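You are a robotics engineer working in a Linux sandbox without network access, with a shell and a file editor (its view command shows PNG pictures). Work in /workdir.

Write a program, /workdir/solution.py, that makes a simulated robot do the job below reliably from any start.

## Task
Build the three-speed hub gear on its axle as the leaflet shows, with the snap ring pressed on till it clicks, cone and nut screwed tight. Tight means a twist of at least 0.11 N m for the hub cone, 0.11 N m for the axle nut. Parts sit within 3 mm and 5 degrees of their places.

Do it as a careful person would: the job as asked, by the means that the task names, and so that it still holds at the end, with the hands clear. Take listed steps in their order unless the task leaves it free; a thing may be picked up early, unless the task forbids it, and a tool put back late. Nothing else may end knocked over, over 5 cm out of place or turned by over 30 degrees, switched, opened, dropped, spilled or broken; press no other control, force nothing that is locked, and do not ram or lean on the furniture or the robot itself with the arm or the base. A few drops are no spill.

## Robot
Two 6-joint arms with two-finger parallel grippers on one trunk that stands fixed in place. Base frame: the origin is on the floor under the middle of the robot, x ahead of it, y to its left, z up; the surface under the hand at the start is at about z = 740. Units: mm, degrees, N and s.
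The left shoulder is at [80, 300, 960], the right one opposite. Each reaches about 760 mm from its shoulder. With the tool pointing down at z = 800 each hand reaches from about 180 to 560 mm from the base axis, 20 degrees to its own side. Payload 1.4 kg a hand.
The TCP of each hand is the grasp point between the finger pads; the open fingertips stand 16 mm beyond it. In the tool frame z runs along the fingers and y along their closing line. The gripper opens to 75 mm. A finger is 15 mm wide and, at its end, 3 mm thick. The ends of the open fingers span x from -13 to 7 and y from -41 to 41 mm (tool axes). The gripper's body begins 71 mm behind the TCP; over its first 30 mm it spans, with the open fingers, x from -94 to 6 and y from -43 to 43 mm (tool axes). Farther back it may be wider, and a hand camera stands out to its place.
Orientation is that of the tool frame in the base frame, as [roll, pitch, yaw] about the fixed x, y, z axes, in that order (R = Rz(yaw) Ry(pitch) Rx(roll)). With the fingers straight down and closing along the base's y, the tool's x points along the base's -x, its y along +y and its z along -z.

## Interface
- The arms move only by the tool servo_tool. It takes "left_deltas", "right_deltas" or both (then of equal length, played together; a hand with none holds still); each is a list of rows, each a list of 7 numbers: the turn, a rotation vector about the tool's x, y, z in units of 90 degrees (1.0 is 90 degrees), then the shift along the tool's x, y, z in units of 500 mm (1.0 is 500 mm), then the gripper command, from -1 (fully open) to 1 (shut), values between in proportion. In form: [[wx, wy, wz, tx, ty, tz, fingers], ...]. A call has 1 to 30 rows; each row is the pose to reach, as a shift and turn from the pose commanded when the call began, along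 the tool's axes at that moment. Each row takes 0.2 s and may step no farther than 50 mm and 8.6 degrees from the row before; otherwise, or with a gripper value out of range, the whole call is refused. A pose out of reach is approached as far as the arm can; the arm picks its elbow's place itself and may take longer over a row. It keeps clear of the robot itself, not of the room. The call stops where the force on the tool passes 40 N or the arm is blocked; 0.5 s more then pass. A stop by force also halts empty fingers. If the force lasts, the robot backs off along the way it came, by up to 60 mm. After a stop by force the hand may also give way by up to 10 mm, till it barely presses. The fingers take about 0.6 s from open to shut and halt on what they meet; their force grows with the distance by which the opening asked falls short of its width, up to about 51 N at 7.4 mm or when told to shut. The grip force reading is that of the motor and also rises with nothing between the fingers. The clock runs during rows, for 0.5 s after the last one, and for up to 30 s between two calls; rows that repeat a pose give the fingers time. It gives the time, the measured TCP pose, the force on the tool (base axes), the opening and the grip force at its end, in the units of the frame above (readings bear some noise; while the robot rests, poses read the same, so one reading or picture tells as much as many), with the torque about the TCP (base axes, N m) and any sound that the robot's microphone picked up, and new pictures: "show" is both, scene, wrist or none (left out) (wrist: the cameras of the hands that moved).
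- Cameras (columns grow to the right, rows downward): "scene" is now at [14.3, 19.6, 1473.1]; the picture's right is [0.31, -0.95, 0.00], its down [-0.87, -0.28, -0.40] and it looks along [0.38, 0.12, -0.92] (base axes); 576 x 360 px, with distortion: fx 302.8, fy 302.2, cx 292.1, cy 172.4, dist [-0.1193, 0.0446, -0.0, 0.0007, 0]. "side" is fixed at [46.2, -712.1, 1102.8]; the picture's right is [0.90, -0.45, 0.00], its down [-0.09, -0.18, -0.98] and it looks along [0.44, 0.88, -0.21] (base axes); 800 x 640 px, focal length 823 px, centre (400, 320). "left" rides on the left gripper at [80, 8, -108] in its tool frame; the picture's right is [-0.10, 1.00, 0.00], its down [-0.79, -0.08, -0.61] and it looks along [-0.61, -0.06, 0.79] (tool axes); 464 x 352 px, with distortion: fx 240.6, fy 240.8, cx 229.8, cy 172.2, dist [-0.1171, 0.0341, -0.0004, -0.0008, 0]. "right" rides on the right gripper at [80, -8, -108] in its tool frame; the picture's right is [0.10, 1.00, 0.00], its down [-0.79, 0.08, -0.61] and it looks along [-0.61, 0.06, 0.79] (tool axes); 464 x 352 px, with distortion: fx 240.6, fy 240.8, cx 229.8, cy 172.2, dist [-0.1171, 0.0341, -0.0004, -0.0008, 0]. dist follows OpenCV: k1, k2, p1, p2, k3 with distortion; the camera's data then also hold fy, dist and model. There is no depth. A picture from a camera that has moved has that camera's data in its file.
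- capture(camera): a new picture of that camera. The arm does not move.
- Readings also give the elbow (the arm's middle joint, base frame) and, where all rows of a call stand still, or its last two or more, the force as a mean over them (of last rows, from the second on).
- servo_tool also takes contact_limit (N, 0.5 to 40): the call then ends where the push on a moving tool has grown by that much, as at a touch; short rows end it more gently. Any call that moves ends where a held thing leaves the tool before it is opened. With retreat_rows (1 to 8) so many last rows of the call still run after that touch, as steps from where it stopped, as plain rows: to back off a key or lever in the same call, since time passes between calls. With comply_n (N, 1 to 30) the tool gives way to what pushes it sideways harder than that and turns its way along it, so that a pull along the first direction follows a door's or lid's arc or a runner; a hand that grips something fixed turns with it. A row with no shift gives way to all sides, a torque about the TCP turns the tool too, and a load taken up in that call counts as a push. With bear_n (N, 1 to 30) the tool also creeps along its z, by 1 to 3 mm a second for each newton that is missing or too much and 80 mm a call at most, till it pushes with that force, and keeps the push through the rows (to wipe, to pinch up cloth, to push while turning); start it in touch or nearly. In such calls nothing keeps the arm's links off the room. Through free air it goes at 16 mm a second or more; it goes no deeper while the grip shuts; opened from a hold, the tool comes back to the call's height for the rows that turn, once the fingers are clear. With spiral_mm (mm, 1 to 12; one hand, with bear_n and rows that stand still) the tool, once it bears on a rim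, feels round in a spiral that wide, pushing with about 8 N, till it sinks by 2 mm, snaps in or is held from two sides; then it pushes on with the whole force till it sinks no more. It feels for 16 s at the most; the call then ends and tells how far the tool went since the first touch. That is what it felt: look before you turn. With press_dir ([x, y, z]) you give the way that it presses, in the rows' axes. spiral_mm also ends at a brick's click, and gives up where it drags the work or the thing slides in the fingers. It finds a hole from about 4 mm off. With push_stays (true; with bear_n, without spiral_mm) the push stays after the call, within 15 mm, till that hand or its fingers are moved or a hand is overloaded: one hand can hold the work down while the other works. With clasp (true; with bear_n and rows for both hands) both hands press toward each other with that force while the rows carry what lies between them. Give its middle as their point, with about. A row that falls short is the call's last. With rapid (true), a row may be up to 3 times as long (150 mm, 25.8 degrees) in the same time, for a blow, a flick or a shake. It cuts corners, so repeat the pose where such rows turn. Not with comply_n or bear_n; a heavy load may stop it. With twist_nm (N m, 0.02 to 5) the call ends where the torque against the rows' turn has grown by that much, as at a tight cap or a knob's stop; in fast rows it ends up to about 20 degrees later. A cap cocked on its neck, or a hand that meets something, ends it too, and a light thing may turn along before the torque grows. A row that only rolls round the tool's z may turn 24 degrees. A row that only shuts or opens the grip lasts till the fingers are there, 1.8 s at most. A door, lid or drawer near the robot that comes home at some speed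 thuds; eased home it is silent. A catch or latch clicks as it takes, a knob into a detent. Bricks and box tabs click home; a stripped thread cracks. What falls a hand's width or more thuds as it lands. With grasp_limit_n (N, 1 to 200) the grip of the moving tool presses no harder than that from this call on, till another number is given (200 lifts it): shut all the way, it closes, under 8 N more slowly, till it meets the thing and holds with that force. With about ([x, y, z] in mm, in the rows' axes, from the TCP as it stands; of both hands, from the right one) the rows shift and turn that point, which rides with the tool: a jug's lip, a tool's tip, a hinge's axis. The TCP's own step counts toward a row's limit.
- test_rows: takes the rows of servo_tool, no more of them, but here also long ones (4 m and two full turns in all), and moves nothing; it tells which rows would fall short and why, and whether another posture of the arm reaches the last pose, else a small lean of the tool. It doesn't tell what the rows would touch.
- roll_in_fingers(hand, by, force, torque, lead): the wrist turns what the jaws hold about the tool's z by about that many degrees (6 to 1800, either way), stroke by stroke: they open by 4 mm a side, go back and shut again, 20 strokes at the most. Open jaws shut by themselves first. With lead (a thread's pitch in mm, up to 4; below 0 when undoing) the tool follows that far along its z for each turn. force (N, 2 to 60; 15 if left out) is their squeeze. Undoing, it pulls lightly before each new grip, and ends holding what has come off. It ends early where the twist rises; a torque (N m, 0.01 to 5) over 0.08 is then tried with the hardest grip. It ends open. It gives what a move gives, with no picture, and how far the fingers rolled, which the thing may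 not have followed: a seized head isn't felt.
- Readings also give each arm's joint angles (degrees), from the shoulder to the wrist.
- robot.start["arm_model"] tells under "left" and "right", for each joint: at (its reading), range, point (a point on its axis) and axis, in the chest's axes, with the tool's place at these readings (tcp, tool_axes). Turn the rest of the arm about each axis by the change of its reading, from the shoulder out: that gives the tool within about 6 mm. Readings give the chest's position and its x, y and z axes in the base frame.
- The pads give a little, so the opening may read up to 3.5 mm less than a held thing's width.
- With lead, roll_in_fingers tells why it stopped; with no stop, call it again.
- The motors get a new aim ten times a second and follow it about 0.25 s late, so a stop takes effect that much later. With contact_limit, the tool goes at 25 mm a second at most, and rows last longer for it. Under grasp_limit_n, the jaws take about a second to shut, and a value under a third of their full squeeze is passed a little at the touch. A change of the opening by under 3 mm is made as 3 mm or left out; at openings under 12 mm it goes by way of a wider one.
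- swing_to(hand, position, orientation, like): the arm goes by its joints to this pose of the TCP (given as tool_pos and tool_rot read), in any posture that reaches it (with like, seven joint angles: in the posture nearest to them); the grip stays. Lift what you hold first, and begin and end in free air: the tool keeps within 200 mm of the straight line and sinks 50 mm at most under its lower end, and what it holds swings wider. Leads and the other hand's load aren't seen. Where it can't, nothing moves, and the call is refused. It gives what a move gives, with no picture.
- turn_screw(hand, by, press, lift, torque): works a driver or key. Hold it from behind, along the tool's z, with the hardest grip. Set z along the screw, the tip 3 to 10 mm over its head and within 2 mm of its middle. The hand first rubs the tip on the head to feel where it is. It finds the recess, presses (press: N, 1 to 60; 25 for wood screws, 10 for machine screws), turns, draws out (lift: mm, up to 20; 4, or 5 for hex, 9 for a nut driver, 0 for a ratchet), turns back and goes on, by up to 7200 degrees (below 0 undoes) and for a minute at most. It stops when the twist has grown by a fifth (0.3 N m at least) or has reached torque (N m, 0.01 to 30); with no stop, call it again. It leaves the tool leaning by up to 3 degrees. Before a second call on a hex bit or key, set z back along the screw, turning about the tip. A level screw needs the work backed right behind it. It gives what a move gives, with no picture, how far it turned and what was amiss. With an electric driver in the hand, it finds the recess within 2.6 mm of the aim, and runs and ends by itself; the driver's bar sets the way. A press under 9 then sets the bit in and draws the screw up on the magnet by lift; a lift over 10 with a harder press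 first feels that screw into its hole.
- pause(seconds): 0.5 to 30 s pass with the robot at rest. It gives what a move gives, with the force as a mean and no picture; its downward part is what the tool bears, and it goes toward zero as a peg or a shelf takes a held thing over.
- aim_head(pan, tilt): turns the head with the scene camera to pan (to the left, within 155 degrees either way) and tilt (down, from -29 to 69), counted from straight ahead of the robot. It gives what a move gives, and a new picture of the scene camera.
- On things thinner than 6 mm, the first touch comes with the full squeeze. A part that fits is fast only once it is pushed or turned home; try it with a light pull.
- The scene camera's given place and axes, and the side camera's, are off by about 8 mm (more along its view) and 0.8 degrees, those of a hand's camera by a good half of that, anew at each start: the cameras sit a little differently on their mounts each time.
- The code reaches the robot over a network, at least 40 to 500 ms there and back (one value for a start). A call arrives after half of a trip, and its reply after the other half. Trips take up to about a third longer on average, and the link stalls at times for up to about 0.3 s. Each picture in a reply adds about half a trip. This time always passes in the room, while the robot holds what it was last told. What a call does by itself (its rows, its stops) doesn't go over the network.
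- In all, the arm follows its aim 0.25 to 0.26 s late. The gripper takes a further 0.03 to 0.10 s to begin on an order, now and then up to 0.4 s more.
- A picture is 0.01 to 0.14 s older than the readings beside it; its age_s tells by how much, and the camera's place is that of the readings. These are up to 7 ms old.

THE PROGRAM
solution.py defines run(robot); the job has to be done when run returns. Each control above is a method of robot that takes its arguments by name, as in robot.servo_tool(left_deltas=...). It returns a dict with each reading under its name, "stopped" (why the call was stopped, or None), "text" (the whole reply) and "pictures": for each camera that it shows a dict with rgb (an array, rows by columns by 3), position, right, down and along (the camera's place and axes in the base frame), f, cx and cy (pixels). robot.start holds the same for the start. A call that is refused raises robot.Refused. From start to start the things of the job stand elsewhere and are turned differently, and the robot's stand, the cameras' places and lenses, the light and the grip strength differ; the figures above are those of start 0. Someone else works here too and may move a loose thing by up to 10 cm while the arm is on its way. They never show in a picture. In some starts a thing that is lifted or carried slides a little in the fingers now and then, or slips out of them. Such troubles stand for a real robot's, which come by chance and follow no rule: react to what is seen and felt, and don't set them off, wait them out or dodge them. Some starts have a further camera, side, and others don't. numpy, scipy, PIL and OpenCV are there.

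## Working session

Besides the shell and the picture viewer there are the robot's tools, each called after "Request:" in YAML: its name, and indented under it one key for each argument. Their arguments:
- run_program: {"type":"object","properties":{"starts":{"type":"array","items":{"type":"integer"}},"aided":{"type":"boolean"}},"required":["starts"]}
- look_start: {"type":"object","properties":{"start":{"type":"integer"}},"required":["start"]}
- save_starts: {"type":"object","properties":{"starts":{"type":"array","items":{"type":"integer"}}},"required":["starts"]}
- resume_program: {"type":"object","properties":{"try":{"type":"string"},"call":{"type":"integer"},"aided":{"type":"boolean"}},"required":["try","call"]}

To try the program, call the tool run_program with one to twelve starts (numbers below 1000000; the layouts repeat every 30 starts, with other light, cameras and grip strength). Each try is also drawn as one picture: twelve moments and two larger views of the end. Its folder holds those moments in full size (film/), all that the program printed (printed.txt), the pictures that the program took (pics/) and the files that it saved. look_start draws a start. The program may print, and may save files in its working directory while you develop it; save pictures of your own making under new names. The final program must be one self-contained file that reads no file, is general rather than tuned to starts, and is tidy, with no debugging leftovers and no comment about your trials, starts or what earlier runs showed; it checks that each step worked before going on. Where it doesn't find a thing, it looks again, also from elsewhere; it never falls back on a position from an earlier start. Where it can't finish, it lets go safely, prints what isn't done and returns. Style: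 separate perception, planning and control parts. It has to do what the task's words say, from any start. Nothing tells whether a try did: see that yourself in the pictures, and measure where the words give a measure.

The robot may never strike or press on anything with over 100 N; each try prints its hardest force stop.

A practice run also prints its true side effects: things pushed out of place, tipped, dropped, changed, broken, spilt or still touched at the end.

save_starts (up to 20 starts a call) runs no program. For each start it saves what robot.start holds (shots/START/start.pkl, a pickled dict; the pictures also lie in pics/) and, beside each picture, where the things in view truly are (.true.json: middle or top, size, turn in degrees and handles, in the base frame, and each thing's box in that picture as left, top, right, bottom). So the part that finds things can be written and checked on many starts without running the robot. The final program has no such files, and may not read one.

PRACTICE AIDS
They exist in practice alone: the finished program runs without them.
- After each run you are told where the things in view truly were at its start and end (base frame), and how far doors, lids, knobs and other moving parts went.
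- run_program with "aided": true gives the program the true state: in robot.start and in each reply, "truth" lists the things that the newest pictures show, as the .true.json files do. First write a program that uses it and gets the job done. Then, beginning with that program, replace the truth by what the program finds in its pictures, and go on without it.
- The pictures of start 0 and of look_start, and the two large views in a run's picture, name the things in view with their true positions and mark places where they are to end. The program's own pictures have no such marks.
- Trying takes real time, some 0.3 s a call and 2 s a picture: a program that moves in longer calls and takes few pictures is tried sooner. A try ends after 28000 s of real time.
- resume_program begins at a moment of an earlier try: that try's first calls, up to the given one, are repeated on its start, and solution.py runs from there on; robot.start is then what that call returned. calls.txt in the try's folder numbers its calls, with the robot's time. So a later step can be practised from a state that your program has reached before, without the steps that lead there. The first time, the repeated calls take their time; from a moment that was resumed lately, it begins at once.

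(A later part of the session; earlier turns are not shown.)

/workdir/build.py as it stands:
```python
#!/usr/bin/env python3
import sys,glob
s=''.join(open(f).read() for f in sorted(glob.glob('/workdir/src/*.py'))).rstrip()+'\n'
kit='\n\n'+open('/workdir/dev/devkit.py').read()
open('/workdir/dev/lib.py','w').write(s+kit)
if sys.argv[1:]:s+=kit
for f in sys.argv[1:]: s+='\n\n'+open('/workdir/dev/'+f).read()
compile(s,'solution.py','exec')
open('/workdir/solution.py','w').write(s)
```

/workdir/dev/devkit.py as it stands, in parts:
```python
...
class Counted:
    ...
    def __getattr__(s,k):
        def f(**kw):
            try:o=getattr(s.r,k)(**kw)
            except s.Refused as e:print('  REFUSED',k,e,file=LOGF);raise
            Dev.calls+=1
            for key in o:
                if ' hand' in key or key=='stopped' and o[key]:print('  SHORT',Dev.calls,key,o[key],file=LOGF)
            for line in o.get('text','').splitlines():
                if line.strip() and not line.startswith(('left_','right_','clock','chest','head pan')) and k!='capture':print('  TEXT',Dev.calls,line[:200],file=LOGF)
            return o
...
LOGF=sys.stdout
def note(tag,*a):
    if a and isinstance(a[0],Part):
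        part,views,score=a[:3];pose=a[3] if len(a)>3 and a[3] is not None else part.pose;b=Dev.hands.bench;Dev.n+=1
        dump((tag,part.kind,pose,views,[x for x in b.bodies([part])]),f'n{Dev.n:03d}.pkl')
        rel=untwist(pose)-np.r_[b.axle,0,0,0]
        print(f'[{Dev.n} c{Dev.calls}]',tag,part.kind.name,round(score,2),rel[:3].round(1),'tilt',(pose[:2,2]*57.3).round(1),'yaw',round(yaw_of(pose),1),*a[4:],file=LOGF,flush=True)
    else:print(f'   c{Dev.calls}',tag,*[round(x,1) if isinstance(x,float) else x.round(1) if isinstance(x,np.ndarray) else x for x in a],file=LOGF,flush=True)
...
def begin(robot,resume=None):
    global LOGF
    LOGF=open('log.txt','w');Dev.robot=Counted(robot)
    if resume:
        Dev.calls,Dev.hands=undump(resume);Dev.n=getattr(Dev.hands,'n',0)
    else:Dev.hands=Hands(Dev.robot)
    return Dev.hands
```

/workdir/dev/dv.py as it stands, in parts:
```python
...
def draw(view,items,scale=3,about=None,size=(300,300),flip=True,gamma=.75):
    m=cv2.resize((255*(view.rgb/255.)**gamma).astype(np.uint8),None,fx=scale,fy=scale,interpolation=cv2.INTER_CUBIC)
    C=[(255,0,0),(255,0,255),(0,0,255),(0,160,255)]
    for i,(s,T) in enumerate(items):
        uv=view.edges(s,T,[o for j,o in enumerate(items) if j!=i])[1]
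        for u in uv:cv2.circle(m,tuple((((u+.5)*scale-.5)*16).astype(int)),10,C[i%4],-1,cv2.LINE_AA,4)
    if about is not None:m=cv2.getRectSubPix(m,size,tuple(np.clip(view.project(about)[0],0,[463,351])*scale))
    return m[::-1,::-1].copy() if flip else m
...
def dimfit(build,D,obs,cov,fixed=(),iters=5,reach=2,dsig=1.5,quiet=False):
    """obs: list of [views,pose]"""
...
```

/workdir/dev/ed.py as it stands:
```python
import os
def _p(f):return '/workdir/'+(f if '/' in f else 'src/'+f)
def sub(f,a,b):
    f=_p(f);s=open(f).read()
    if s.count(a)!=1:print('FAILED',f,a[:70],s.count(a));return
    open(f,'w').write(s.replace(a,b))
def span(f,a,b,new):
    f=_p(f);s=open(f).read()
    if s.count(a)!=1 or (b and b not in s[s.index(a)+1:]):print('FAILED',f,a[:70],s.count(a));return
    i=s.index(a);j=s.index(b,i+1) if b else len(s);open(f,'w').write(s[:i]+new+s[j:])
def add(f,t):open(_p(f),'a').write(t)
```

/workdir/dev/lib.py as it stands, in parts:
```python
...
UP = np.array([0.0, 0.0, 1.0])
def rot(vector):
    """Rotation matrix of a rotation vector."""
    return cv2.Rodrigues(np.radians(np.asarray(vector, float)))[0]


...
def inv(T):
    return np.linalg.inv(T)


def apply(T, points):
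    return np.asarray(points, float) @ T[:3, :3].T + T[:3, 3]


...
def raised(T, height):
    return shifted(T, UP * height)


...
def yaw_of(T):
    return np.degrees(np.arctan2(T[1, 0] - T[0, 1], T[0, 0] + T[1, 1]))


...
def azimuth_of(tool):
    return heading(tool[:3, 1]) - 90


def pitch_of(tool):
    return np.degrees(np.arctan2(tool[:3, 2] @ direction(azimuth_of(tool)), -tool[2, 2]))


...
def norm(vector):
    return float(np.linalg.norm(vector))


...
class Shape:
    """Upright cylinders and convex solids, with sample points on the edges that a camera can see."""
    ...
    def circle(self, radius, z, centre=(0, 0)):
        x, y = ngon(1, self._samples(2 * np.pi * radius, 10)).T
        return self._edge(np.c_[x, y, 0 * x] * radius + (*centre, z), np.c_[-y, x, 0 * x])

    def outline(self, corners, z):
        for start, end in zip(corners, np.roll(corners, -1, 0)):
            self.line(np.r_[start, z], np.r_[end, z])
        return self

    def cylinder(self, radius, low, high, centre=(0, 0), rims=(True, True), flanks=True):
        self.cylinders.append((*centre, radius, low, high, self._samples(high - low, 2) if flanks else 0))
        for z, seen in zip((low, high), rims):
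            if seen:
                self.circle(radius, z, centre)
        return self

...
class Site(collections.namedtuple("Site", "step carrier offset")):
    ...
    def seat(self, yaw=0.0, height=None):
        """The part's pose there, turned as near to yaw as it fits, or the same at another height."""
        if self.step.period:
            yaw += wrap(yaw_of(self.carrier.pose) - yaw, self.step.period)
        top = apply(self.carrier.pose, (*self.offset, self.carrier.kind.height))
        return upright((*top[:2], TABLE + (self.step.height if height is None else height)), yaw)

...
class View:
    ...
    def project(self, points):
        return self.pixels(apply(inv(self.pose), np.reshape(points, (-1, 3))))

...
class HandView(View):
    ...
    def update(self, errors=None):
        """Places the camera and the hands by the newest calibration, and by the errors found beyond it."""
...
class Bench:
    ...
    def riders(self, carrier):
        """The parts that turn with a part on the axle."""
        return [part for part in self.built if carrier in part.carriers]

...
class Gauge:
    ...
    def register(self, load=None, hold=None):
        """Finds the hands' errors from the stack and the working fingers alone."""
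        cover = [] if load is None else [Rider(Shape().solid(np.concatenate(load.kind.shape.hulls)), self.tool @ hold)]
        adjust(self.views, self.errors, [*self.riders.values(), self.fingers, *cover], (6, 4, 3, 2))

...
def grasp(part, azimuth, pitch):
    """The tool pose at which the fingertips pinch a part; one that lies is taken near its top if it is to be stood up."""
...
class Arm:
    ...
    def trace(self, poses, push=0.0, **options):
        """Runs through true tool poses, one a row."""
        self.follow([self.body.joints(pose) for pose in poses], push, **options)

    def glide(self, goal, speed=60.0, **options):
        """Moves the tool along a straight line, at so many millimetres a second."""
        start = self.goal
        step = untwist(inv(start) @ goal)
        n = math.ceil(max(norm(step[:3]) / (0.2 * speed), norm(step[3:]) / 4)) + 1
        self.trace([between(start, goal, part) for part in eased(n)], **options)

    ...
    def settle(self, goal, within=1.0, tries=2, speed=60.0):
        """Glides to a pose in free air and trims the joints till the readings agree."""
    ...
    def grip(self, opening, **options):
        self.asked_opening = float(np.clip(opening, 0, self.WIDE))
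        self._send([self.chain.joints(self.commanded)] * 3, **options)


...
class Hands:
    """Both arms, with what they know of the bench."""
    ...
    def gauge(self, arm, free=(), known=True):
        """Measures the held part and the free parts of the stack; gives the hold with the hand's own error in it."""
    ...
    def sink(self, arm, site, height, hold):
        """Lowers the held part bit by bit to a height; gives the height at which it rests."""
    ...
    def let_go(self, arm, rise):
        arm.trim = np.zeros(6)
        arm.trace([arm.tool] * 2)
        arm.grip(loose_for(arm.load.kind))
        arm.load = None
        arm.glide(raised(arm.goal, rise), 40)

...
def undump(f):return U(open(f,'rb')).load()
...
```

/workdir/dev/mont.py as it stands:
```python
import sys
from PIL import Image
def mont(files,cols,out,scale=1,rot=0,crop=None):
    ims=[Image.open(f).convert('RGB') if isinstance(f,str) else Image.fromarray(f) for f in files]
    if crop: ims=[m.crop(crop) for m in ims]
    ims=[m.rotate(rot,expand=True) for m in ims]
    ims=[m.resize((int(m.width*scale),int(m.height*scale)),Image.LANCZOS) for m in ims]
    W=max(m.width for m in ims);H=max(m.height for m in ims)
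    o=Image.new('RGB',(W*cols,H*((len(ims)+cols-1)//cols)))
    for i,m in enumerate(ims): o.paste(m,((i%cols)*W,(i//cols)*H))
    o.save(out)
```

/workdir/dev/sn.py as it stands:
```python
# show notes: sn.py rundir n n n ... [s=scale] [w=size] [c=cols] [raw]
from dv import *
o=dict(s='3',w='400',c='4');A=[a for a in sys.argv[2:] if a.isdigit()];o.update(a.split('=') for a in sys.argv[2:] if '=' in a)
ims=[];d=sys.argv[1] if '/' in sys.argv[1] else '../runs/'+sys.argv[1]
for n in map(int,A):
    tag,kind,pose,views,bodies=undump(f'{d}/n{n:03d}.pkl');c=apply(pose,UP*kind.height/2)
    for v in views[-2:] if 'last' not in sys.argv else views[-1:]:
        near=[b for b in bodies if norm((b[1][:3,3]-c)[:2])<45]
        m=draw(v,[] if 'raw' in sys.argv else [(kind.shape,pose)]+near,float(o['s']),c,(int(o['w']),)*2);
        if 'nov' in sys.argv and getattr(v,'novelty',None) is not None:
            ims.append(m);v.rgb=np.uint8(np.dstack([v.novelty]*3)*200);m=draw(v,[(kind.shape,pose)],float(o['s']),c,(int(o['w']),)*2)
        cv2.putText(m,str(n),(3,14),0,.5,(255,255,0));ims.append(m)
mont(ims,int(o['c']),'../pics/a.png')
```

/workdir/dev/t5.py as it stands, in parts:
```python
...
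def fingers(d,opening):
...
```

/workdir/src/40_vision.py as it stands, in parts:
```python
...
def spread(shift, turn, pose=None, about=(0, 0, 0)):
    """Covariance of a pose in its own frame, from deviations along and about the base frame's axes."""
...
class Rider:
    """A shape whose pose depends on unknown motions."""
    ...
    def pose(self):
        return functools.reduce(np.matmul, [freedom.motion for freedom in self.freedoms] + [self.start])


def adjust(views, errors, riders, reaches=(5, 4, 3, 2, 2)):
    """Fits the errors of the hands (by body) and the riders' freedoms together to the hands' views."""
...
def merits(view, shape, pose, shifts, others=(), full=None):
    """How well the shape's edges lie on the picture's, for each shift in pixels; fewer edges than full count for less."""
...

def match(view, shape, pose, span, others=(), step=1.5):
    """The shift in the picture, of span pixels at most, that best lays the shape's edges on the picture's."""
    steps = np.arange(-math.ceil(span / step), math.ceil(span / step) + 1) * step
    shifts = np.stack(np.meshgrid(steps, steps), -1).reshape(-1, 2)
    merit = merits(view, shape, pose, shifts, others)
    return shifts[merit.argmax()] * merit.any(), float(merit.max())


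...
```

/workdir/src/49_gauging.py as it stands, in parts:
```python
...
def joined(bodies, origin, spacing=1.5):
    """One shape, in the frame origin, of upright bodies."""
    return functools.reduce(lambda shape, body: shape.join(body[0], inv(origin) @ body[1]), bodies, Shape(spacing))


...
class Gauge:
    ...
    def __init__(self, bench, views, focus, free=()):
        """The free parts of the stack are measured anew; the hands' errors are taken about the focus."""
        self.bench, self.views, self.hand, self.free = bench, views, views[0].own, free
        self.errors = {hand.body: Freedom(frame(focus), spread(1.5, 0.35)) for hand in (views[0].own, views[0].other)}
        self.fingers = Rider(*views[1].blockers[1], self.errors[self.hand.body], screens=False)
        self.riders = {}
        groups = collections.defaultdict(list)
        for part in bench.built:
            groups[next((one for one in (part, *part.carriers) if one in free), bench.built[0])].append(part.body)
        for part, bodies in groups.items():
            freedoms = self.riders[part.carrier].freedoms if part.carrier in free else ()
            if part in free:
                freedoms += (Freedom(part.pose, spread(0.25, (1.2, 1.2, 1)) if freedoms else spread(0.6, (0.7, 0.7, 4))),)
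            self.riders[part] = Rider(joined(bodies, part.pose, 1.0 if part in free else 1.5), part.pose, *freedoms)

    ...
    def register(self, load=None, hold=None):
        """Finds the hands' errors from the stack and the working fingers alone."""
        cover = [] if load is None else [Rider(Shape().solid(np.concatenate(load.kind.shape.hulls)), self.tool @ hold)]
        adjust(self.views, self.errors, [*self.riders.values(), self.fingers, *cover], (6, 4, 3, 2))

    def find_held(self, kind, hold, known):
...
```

View /workdir/pics/a.png

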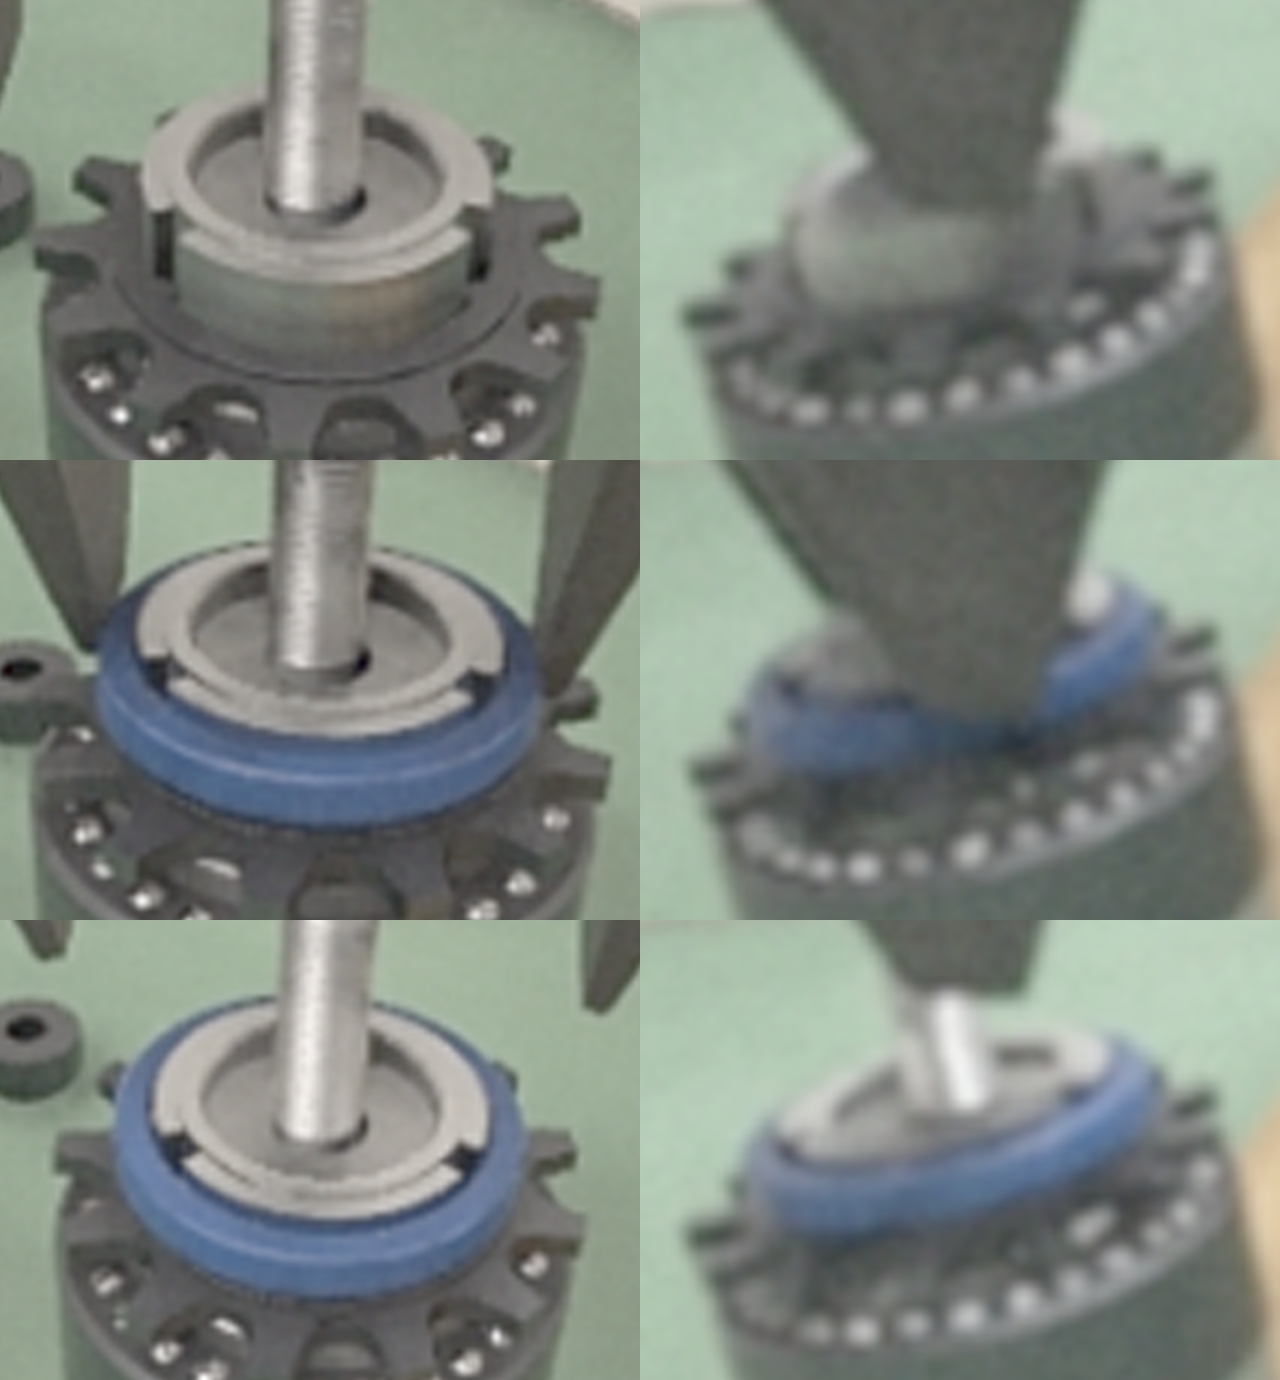

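```bash
cd /workdir/dev && cat > /tmp/e.py <<'EOF'
from ed import *
sub('dev/devkit.py',"'head pan'))","'head pan','left joints','right joints','stops so far','stopped in'))")
sub('dev/devkit.py',"if ' hand' in key or key=='stopped' and o[key]","if key.startswith(('left hand','right hand')) or key=='stopped' and o[key]")
EOF
PYTHONPATH=. python /tmp/e.py; cat > x1.py <<'EOF'
def finish(self,arm,site,hold):
    part,step=arm.load,site.step
    height=self.sink(arm,site,step.height+1,hold);seat=site.seat(yaw_of(part.pose))
    note('SEAT',(arm.tool@hold-seat)[:3,3],arm.reply[arm.side+'_wrist_force'],pitch_of(arm.tool))
    part.pose=site.seat(yaw_of(part.pose),113)
    err=arm.hold@inv(hold)
    self.let_go(arm,8)
    self.bench.built.append(part)
    self.gauge(arm,[part])
    arm.grip(38)
    tool=raised(grasp(part,azimuth_of(arm.goal),pitch_of(arm.goal)),4)@err
    arm.settle(raised(tool,3),0.7)
    note('over',(arm.tool-tool)[:3,3],arm.opening)
    self.gauge(arm,[part])
    for push in (0,4,8,12,16,20,24,28,0):
        arm.trace([raised(tool,-1)]*3,push)
        note('push',push,(arm.tool-tool)[:3,3],arm.reply[arm.side+'_wrist_force'],pitch_of(arm.tool),arm.opening)
        if push==20:
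            try:self.gauge(arm,[part])
            except Setback:pass
    arm.glide(raised(tool,15))
    self.gauge(arm,[part])
Hands.finish=finish
def run(robot):
    h=begin(robot,'/workdir/runs/045_start0/cp_in.pkl');b=h.bench
    try:
        h.finish(*h.extra)
    except Exception:
        traceback.print_exc(file=LOGF,limit=-3)
    LOGF.flush()
EOF
cd .. && ./build.py x1.py
```

```text
(no output)
```

Request:
resume_program:
  try: "045_start0"
  call: 1165

```text
start 0: the program ran to its end; ended at 1837 s after 28 calls; force stops 0; side effects: none; picture: runs/048_start0/film.png
truly, at the start (base frame, mm): planet cage middle [369.0, 134.0, 749.0], turned -79.0 degrees; pinion pin middle [384.0, -37.0, 764.0], turned -88.0 degrees; planet pinion middle [455.0, 141.0, 745.0], turned 22.0 degrees; pinion pin middle [385.0, -77.0, 764.0], turned -88.0 degrees; planet pinion middle [498.0, 298.0, 745.0], turned 144.0 degrees; pinion pin middle [387.0, -117.0, 764.0], turned -88.0 degrees; planet pinion middle [307.0, 232.0, 745.0], turned 96.0 degrees; cage plate middle [441.0, -50.0, 762.0], turned -48.0 degrees; sliding clutch middle [444.0, 341.0, 749.0], turned 67.0 degrees; gear ring middle [308.0, 426.0, 760.0], turned -89.0 degrees; clutch spring middle [626.0, -198.0, 749.0], turned -124.0 degrees; pawl middle [251.0, -50.0, 747.0], turned -121.0 degrees; pawl middle [488.0, 14.0, 742.0], turned 155.0 degrees; ball ring middle [590.0, 136.0, 750.0], turned -142.0 degrees; sprocket driver middle [613.0, 18.0, 754.0], turned 65.0 degrees; sprocket middle [464.0, -134.0, 762.0], turned -78.0 degrees
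truly, at the end (base frame, mm): planet cage middle [458.0, 79.0, 791.0], turned 159.0 degrees; gear ring middle [459.0, 79.0, 808.0], turned 90.0 degrees; ball ring middle [459.0, 79.0, 832.0], turned -158.0 degrees; sprocket driver middle [459.0, 80.0, 846.0], turned 78.0 degrees; sprocket middle [459.0, 80.0, 849.0], turned -44.0 degrees; hub ball race middle [435.0, -215.0, 762.0], turned -88.0 degrees; snap ring middle [459.0, 80.0, 854.0], turned -58.0 degrees; hub cone middle [511.0, 229.0, 747.0], turned -62.0 degrees; axle nut middle [367.0, 323.0, 744.0], turned 162.0 degrees; hub parts board middle [449.0, -130.0, 752.0], turned -88.0 degrees; hub leaflet middle [795.0, 85.0, 873.0], turned -92.0 degrees
```

```bash
cd /workdir && cut -c1-250 runs/048_start0/log.txt
```

```text
   c1166 SEAT [-0.   0.1  1.6] [-0.6, -1.2, 4.8] 23.2
[147 c1172] gauge snap ring 0.57 [  2.    0.7 112.7] tilt [-0.3  0.3] yaw 32.0 | [0.54 0.57] 0.44 
   c1174 over [-0.3 -0.6  2.8] 38.6
[148 c1177] gauge snap ring 0.61 [  2.3   0.6 112.4] tilt [-0.6  0.8] yaw 31.8 | [0.55 0.61] 0.43 
   c1178 push 0 [0.7 0.2 1.4] [3.6, 3.0, 0.6] 23.8 38.6
   c1179 push 4 [-0.  -0.4 -0.1] [-1.9, -2.6, 2.7] 23.5 38.9
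   c1180 push 8 [-0.2 -0.6 -1.5] [-1.7, -2.2, 6.1] 23.3 38.9
   c1181 push 12 [-1.5 -0.7 -2.9] [-0.6, -0.8, 12.4] 22.9 38.9
  TEXT 1182 heard: snap
   c1182 push 16 [-2.8 -1.9 -5.1] [-1.3, -2.0, 15.6] 22.4 38.6
   c1183 push 20 [-4.2 -3.2 -8.2] [-0.5, -1.1, 20.7] 21.9 38.6
[149 c1186] gauge snap ring 0.31 [  2.1   0.1 111.9] tilt [-1.1  0.2] yaw 31.9 | [0.26 0.31] 0.38 
   c1187 push 24 [-4.6 -3.4 -9.1] [1.8, 1.8, 26.1] 21.6 38.6
   c1188 push 28 [ -5.5  -4.1 -14.4] [2.3, 3.2, 26.6] 20.9 38.6
   c1189 push 0 [-1.3  0.8  0.6] [-0.8, -1.7, -1.7] 23.4 38.6
[150 c1193] gauge snap ring 0.49 [  3.4   1.4 112.8] tilt [0.2 2.1] yaw 31.8 | [0.64 0.49] 0.88 
```

```bash
cd /workdir/dev
rm -f ../pics/a.png; python sn.py 048_start0 147 148 149 150 s=4 w=400
```

```text
(no output)
```

View /workdir/pics/a.png

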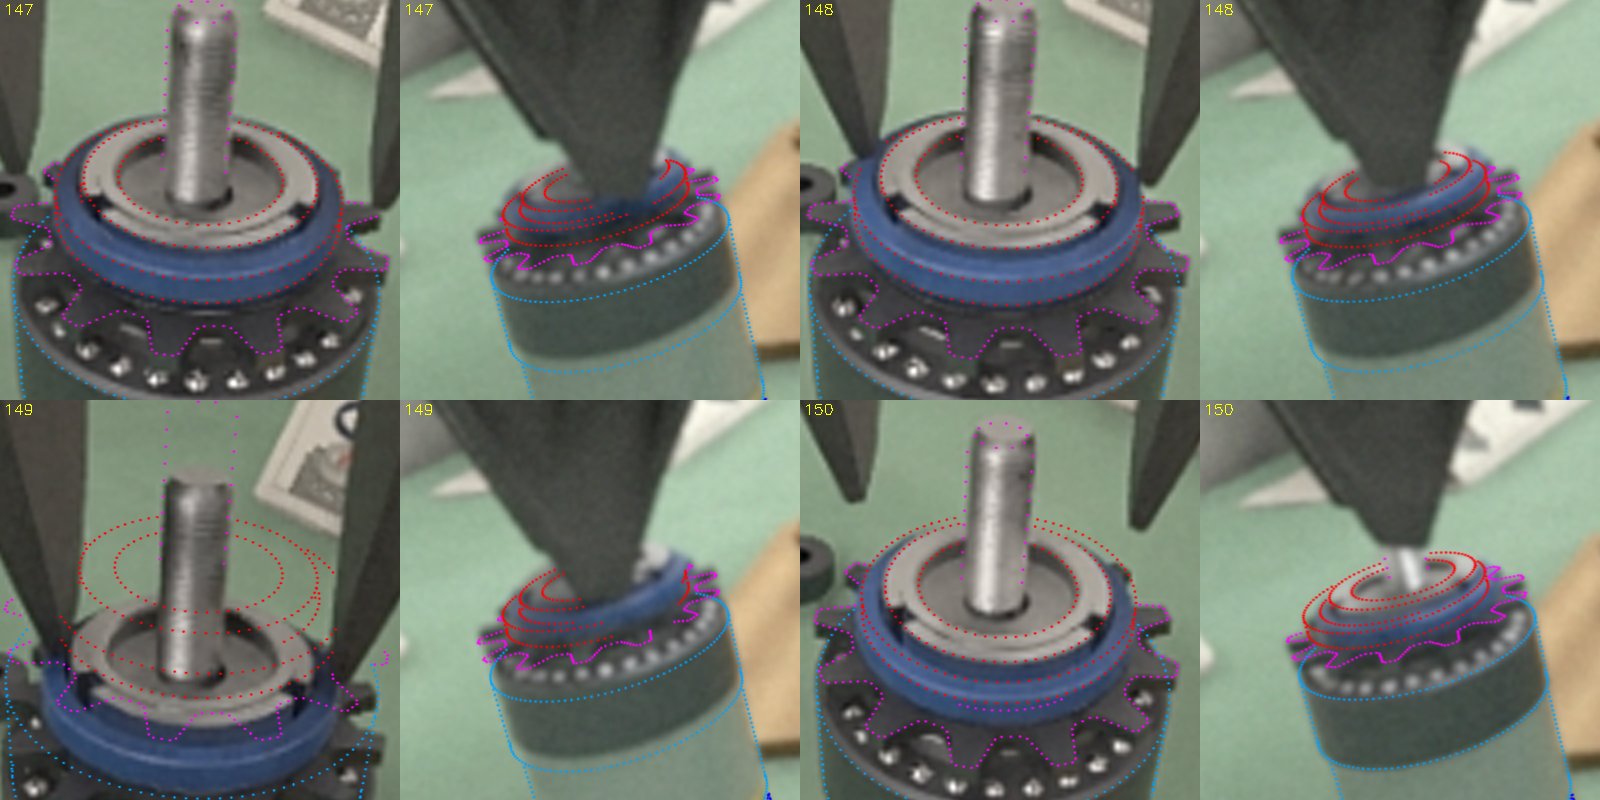

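```bash
cd /workdir/dev; cat > t11.py <<'EOF'
from dv import *
for f in sorted(glob.glob('../runs/04[3458]_start0/g*.pkl')):
    g,a=undump(f);P=np.array([g.bench.axle+UP*110]);p0=[v.update().project(P)[0] for v in g.views]
    g.register(*a[:2]);p1=[v.project(P)[0] for v in g.views]
    print(f[8:11],f[-7:-4],*[(y-x).round(1) for x,y in zip(p0,p1)],*[e.x.round(1) for e in g.errors.values()],np.array([r.score for r in g.riders.values()]),round(g.fingers.score,2))
EOF
python t11.py
```

```text
043 109 [ 1.7 -1.2] [ 0.5 -0.4] [ 0.1 -1.5  0.2 -0.  -0.3 -0.1] [ 0.2  3.  -0.7 -0.4 -0.3  0.2] [0.7  0.66] 0.0
043 110 [ 0.5 -0.6] [ 0.5 -0.8] [ 0.6 -0.5  0.2 -0.4 -0.2 -0.4] [ 0.5  2.5 -0.4 -0.7 -0.3  0.3] [0.67 0.69] 0.0
043 111 [ 0.7 -0. ] [ 0.4 -0.6] [ 0.5 -0.5 -0.1  0.1 -0.3 -0.1] [ 0.5  2.3 -0.4 -0.3 -0.3  0.3] [0.65 0.65] 0.0
043 112 [ 0.3 -0.6] [ 0.4 -1.3] [1.3 0.2 0.2 0.1 0.1 0. ] [ 0.6  1.8  0.4 -0.4 -0.4  0.2] [0.6  0.65] 0.0
043 113 [1.2 1. ] [ 0.2 -0.9] [ 0.1 -0.6 -0.7  0.1 -0.  -0.2] [ 0.3  2.3 -0.1 -0.3 -0.4  0.2] [0.64 0.65] 0.0
043 114 [ 2.  -0.1] [ 0.2 -0.8] [ 0.2 -1.2 -0.1 -0.  -0.2 -0.1] [ 0.4  1.8 -0.   0.1 -0.4  0.2] [0.65 0.63] 0.0
043 115 [-0.2 -0.1] [-0.1 -1.3] [ 0.6  0.2 -0.1 -0.1 -0.  -0.2] [ 0.   1.9  0.4 -0.3 -0.3  0.3] [0.66 0.58 0.51] 0.0
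043 119 [ 1.6 -1. ] [-0.4  1.2] [ 0.  -1.5  0.3  0.3  0.1 -0. ] [-0.5  0.7 -1.3 -0.4 -0.1  0.2] [0.67 0.6 ] 0.0
043 120 [0.6 0.2] [-0.4  1.2] [-0.2 -0.2 -0.1 -0.1  0.  -0.3] [-0.4  0.3 -1.3 -0.4 -0.   0.2] [0.65 0.61] 0.0
043 121 [-0.4  0.5] [-0.3  1.2] [-0.   0.3 -0.2  0.   0.  -0.2] [-0.2  0.3 -1.3 -0.4 -0.   0.2] [0.65 0.62] 0.0
043 122 [-0.8 -0.2] [-0.9  1. ] [ 0.4  0.3  0.   0.1 -0.  -0.3] [-0.6  0.9 -1.1 -0.4 -0.   0.2] [0.66 0.78] 0.0
043 127 [-0.3 -2.2] [-0.3  1.2] [ 0.5 -0.4  1.4  0.2  0.   0. ] [-0.6  0.5 -1.2 -0.4 -0.1  0.2] [0.63 0.78] 0.0
043 128 [ 0.6 -1.3] [-0.5  1.1] [-0.1 -0.5  0.8 -0.   0.   0. ] [-0.6  0.6 -1.1 -0.4 -0.1  0.2] [0.67 0.77] 0.0
043 129 [-0.5 -0.7] [-0.7  1.2] [-0.2  0.4  0.6  0.1 -0.  -0.1] [-0.7  0.5 -1.2 -0.5  0.   0.2] [0.7  0.81] 0.0
043 130 [-0.8 -0.1] [-0.7  1.1] [ 0.1  0.5  0.2 -0.  -0.1 -0.2] [-0.5  0.5 -1.1 -0.4  0.   0.2] [0.69 0.82] 0.0
043 131 [ 0.6 -0.8] [-0.7  1.2] [-0.2 -0.4  0.4  0.   0.1 -0.1] [-0.5  0.8 -1.4 -0.4 -0.   0.2] [0.72 0.57] 0.0
044 136 [-1.4 -1.5] [2.5 2.3] [ 0.5  2.3 -0.5 -0.4  0.1  0.2] [-3.2  2.3 -1.7  0.2  0.4 -0.1] [0.68 0.7 ] 0.0
044 137 [-2.5 -0.5] [2.9 2.1] [ 0.2  2.4 -1.  -0.5  0.1  0.4] [-3.8  2.2 -1.6  0.2  0.4 -0.2] [0.7  0.57] 0.0
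044 138 [-2.6 -2.3] [2.7 1.9] [ 0.8  2.8 -0.1 -0.3 -0.1  0.3] [-3.6  2.1 -1.4  0.3  0.4 -0.1] [0.7  0.58] 0.0
044 139 [-1.5 -2.4] [2.9 1.8] [ 1.2  2.5 -0.2 -0.3 -0.   0.2] [-3.7  2.  -1.3  0.3  0.4 -0.2] [0.68 0.64 0.71] 0.0
045 144 [-2.5 -1.7] [1.6 2.3] [ 0.   2.7 -0.3 -0.2  0.   0.3] [-2.4  2.6 -1.5  0.4  0.4 -0.1] [0.68 0.66] 0.0
045 145 [-1.9 -0.8] [1.7 2.2] [ 0.6  2.4 -1.  -0.5  0.1  0.3] [-2.8  2.7 -1.4  0.3  0.4 -0.1] [0.68 0.59] 0.0
045 146 [-2.7 -1.4] [1.8 2. ] [ 0.6  3.1 -0.9 -0.5  0.1  0.3] [-3.1  3.  -1.   0.4  0.4 -0.2] [0.67 0.36] 0.0
045 147 [-3.  -2.7] [2.3 1.9] [ 0.3  3.   0.2 -0.4  0.   0.3] [-3.4  2.5 -1.2  0.4  0.4 -0.1] [0.69 0.35] 0.0
048 147 [-2.   0.2] [ 1.3 -0. ] [ 0.5  2.4 -1.7 -0.4  0.2  0.2] [-1.3 -0.2 -0.2 -0.1  0.1 -0. ] [0.55 0.63] 0.0
048 148 [-1.7 -1.1] [ 1.3 -0. ] [ 1.   2.6 -1.1 -0.5  0.1  0.3] [-1.1 -0.5 -0.3  0.1 -0.1 -0. ] [0.56 0.64] 0.0
048 149 [-0.2  2.3] [1.8 0.2] [-0.6 -0.6 -1.2 -0.1 -1.  -0.3] [-2.   0.2 -0.3 -0.   0.1 -0. ] [0.25 0.31] 0.0
048 150 [-1.8 -2.8] [1.3 0.5] [ 0.8  2.7  0.2 -0.4 -0.   0.3] [-3.4  3.9  1.3  0.9  1.   0.1] [0.57 0.47] 0.0
```

```bash
cd /workdir/dev; cat > /tmp/e.py <<'EOF'
from ed import *
sub('49_gauging.py','''        adjust(self.views, self.errors, [*self.riders.values(), self.fingers, *cover], (6, 4, 3, 2))
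''','''        stack = joined([part.body for part in self.bench.built], self.bench.fixture, 2)
        for view in self.views:
            shift = match(view.update(), stack, self.bench.fixture, 7, [(one.shape, one.pose) for one in cover], 1, 0.001)[0]
            error = self.errors[view.own.body]
            error.x[:3] = -view.pose[:3, :2] @ shift * norm(self.bench.axle + 80 * UP - view.pose[:3, 3]) / view.focal[0]
        cover = [Rider(one.shape, self.tool @ hold) for one in cover]
        adjust(self.views, self.errors, [*self.riders.values(), self.fingers, *cover], (3, 3, 2, 2))
''')
sub('49_gauging.py','spread(1.5, 0.35)','spread(2, 0.35)')
sub('40_vision.py','def match(view, shape, pose, span, others=(), step=1.5):','def match(view, shape, pose, span, others=(), step=1.5, cost=0.0):')
sub('40_vision.py','''    merit = merits(view, shape, pose, shifts, others)
    return shifts[merit.argmax()] * merit.any(), float(merit.max())''','''    merit = merits(view, shape, pose, shifts, others) - (cost + 1e-9) * (shifts ** 2).sum(1)
    return shifts[merit.argmax()], float(merit.max())''')
EOF
PYTHONPATH=. python /tmp/e.py; cd ..; ./build.py x1.py; cd dev; time python t11.py | cut -c1-150
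```

```text
043 109 [ 1.7 -2.4] [ 0.6 -0.8] [ 1.1 -1.7  0.7 -0.2 -0.2 -0.1] [ 0.2  2.7 -0.3 -0.5 -0.3  0.2] [0.7  0.69] 0.0
043 110 [ 0.5 -0.7] [ 0.5 -0.9] [ 0.5 -0.5  0.3 -0.4 -0.2 -0.3] [ 0.5  2.4 -0.3 -0.7 -0.3  0.3] [0.66 0.7 ] 0.0
043 111 [ 0.7 -0.1] [ 0.4 -0.9] [ 0.5 -0.6 -0.1  0.1 -0.3 -0.1] [ 0.5  2.2 -0.2 -0.5 -0.3  0.3] [0.65 0.68] 0.0
043 112 [-1.  -0.4] [ 0.5 -1.4] [ 1.1  1.   0.2 -0.3 -0.1 -0.2] [ 0.6  1.9  0.5 -0.5 -0.4  0.2] [0.61 0.61] 0.0
043 113 [1.1 1. ] [ 0.2 -1.1] [ 0.2 -0.6 -0.7  0.1  0.  -0.1] [ 0.3  2.2  0.1 -0.5 -0.4  0.2] [0.64 0.66] 0.0
043 114 [ 2.  -0.1] [ 0.2 -0.8] [ 0.2 -1.2 -0.1 -0.  -0.2 -0.1] [ 0.4  1.8  0.   0.1 -0.4  0.2] [0.65 0.64] 0.0
043 115 [-0.3 -0.1] [-0.1 -1.1] [ 0.8  0.2 -0.1 -0.1  0.1 -0.2] [-0.   2.3  0.1 -0.4 -0.3  0.3] [0.65 0.61 0.45] 0.0
043 119 [ 1.5 -1. ] [-0.4  1.2] [ 0.  -1.4  0.4  0.3  0.1 -0. ] [-0.5  0.7 -1.3 -0.4 -0.1  0.2] [0.66 0.6 ] 0.0
043 120 [0.6 0.3] [-0.4  1.2] [-0.2 -0.2 -0.2 -0.1  0.  -0.3] [-0.4  0.3 -1.3 -0.3  0.   0.2] [0.65 0.61] 0.0
043 121 [-0.4  0.5] [-0.3  1.2] [-0.1  0.3 -0.2  0.   0.  -0.2] [-0.1  0.4 -1.4 -0.4 -0.1  0.2] [0.65 0.62] 0.0
043 122 [-0.8 -0.2] [-0.9  1. ] [ 0.4  0.3  0.   0.1 -0.  -0.3] [-0.6  0.8 -1.1 -0.4 -0.   0.2] [0.66 0.77] 0.0
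043 127 [-0.3 -2.2] [-0.3  1.2] [ 0.6 -0.5  1.4  0.2  0.   0. ] [-0.6  0.4 -1.2 -0.4 -0.1  0.2] [0.63 0.78] 0.0
043 128 [ 0.6 -1.3] [-0.5  1.1] [-0.1 -0.5  0.8 -0.   0.   0. ] [-0.7  0.6 -1.1 -0.4 -0.1  0.2] [0.67 0.77] 0.0
043 129 [-0.5 -0.7] [-0.7  1.2] [-0.2  0.4  0.6  0.1 -0.  -0.1] [-0.7  0.5 -1.2 -0.5  0.   0.2] [0.69 0.81] 0.0
043 130 [-0.8 -0.1] [-0.6  1. ] [ 0.1  0.5  0.2 -0.  -0.1 -0.2] [-0.5  0.5 -1.1 -0.4  0.   0.2] [0.69 0.82] 0.0
043 131 [ 0.6 -0.8] [-0.7  1.2] [-0.2 -0.4  0.4  0.   0.1 -0.1] [-0.5  0.8 -1.3 -0.4 -0.   0.2] [0.72 0.57] 0.0
044 136 [-1.4 -1.5] [2.5 2.3] [ 0.5  2.2 -0.5 -0.4  0.1  0.2] [-3.1  2.  -1.8  0.3  0.4 -0.1] [0.7  0.72] 0.0
044 137 [-2.5 -0.6] [2.8 2.2] [ 0.2  2.4 -1.  -0.4  0.1  0.4] [-3.6  2.  -1.8  0.3  0.5 -0.2] [0.7  0.59] 0.0
044 138 [-2.6 -2.3] [2.7 1.9] [ 0.8  2.8 -0.1 -0.3 -0.1  0.3] [-3.6  2.  -1.5  0.3  0.4 -0.1] [0.7  0.58] 0.0
044 139 [-1.5 -2.4] [2.9 1.8] [ 1.2  2.5 -0.1 -0.3 -0.   0.2] [-3.7  2.  -1.3  0.3  0.4 -0.2] [0.68 0.63 0.7 ] 0.0
045 144 [-2.5 -1.7] [1.6 2.3] [-0.   2.8 -0.4 -0.3  0.   0.3] [-2.4  2.5 -1.5  0.4  0.4 -0.1] [0.67 0.66] 0.0
045 145 [-1.9 -0.8] [1.7 2.2] [ 0.6  2.4 -1.  -0.5  0.1  0.3] [-2.8  2.7 -1.4  0.3  0.4 -0.2] [0.68 0.58] 0.0
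045 146 [-2.6 -1.6] [1.7 2.2] [ 0.3  2.8 -0.5 -0.5  0.1  0.3] [-2.8  2.6 -1.5  0.4  0.4 -0.2] [0.67 0.45] 0.0
045 147 [-3.  -2.9] [2.2 2.1] [ 0.2  2.9  0.5 -0.4 -0.   0.3] [-3.1  2.3 -1.5  0.3  0.5 -0.1] [0.69 0.58] 0.0
048 147 [-2.   0.1] [1.7 2.9] [ 0.5  2.3 -1.6 -0.4  0.1  0.2] [-2.8  3.1 -2.   0.2  0.5 -0.2] [0.65 0.72] 0.0
048 148 [-1.7 -1.2] [1.6 3. ] [ 0.9  2.6 -1.  -0.4  0.1  0.3] [-2.6  2.9 -2.2  0.3  0.5 -0.1] [0.65 0.77] 0.0
048 149 [-1.2  2.2] [2.2 2.4] [-1.6 -0.7 -0.6  0.4 -0.   0.1] [-3.4  2.8 -1.7  0.3  0.5 -0.1] [0.37 0.4 ] 0.0
048 150 [-1.8 -2.8] [1.8 2.6] [ 0.8  2.8  0.2 -0.4  0.   0.3] [-2.8  2.9 -1.7  0.3  0.5 -0.1] [0.66 0.74] 0.0
real	0m5.231s
user	0m5.559s
sys	0m0.072s
```

```bash
cd /workdir/dev; cat > t10.py <<'EOF'
from dv import *
def spr(g):
    tooth=np.array([(g.r0,-g.w0),(g.rm,-g.wm),(g.r1,-g.w1),(g.r1,g.w1),(g.rm,g.wm),(g.r0,g.w0)])
    teeth=np.concatenate([tooth@rot(UP*(7+k*360/13))[:2,:2].T for k in range(13)])
    s=Shape(1.5).cylinder(22.5,g.lo,g.hi,rims=(False,False),flanks=False).outline(teeth,g.hi).circle(g.b,5)
    return s
def ring(g):return Shape(1.5).cylinder(g.R,g.lo,g.hi,rims=(True,False)).circle(g.t,5).circle(g.b,5)
def ring(g):return Shape(1.5).cylinder(g.R,0,g.H).circle(g.b,g.H)
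ims=[]
for b,D,fixed,L in((spr,dict(r0=22.9,w0=3.9,rm=25.5,wm=2.4,r1=29.2,w1=1.6,lo=.8,hi=4.5,b=18),('lo','rm'),[('044',n) for n in(132,133,135,136,137)]),(ring,dict(R=21.8,H=4,b=18),(),[('045',n) for n in(140,141,143,144,145)])):
    obs=[]
    for d,n in L:
        tag,kind,pose,views,bodies=undump(f'../runs/{d}_start0/n{n:03d}.pkl')
        obs+=[[views,pose]] if tag=='gauge' else [[[v],pose] for v in views[-2:]]
    D,obs,sh=dimfit(b,D,obs,spread((2,2,2),(.7,.7,3)),fixed,8,2)
    for o in obs[1],obs[-2]:
        for v in o[0]:ims.append(draw(v,[(sh,o[1])],5 if v is o[0][0] else 7,apply(o[1],[0,0,2]),(560,360),gamma=.6))
mont(ims,3,'../pics/a.png')
EOF
rm -f ../pics/a.png; python t10.py
```

```text
rms 0.22 score 0.82 dict(r0=22.93,w0=3.51,rm=25.50,wm=2.52,r1=29.31,w1=1.82,lo=0.80,hi=4.05,b=17.99)
rms 0.22 score 0.85 dict(R=21.93,H=4.07,b=17.96)
```

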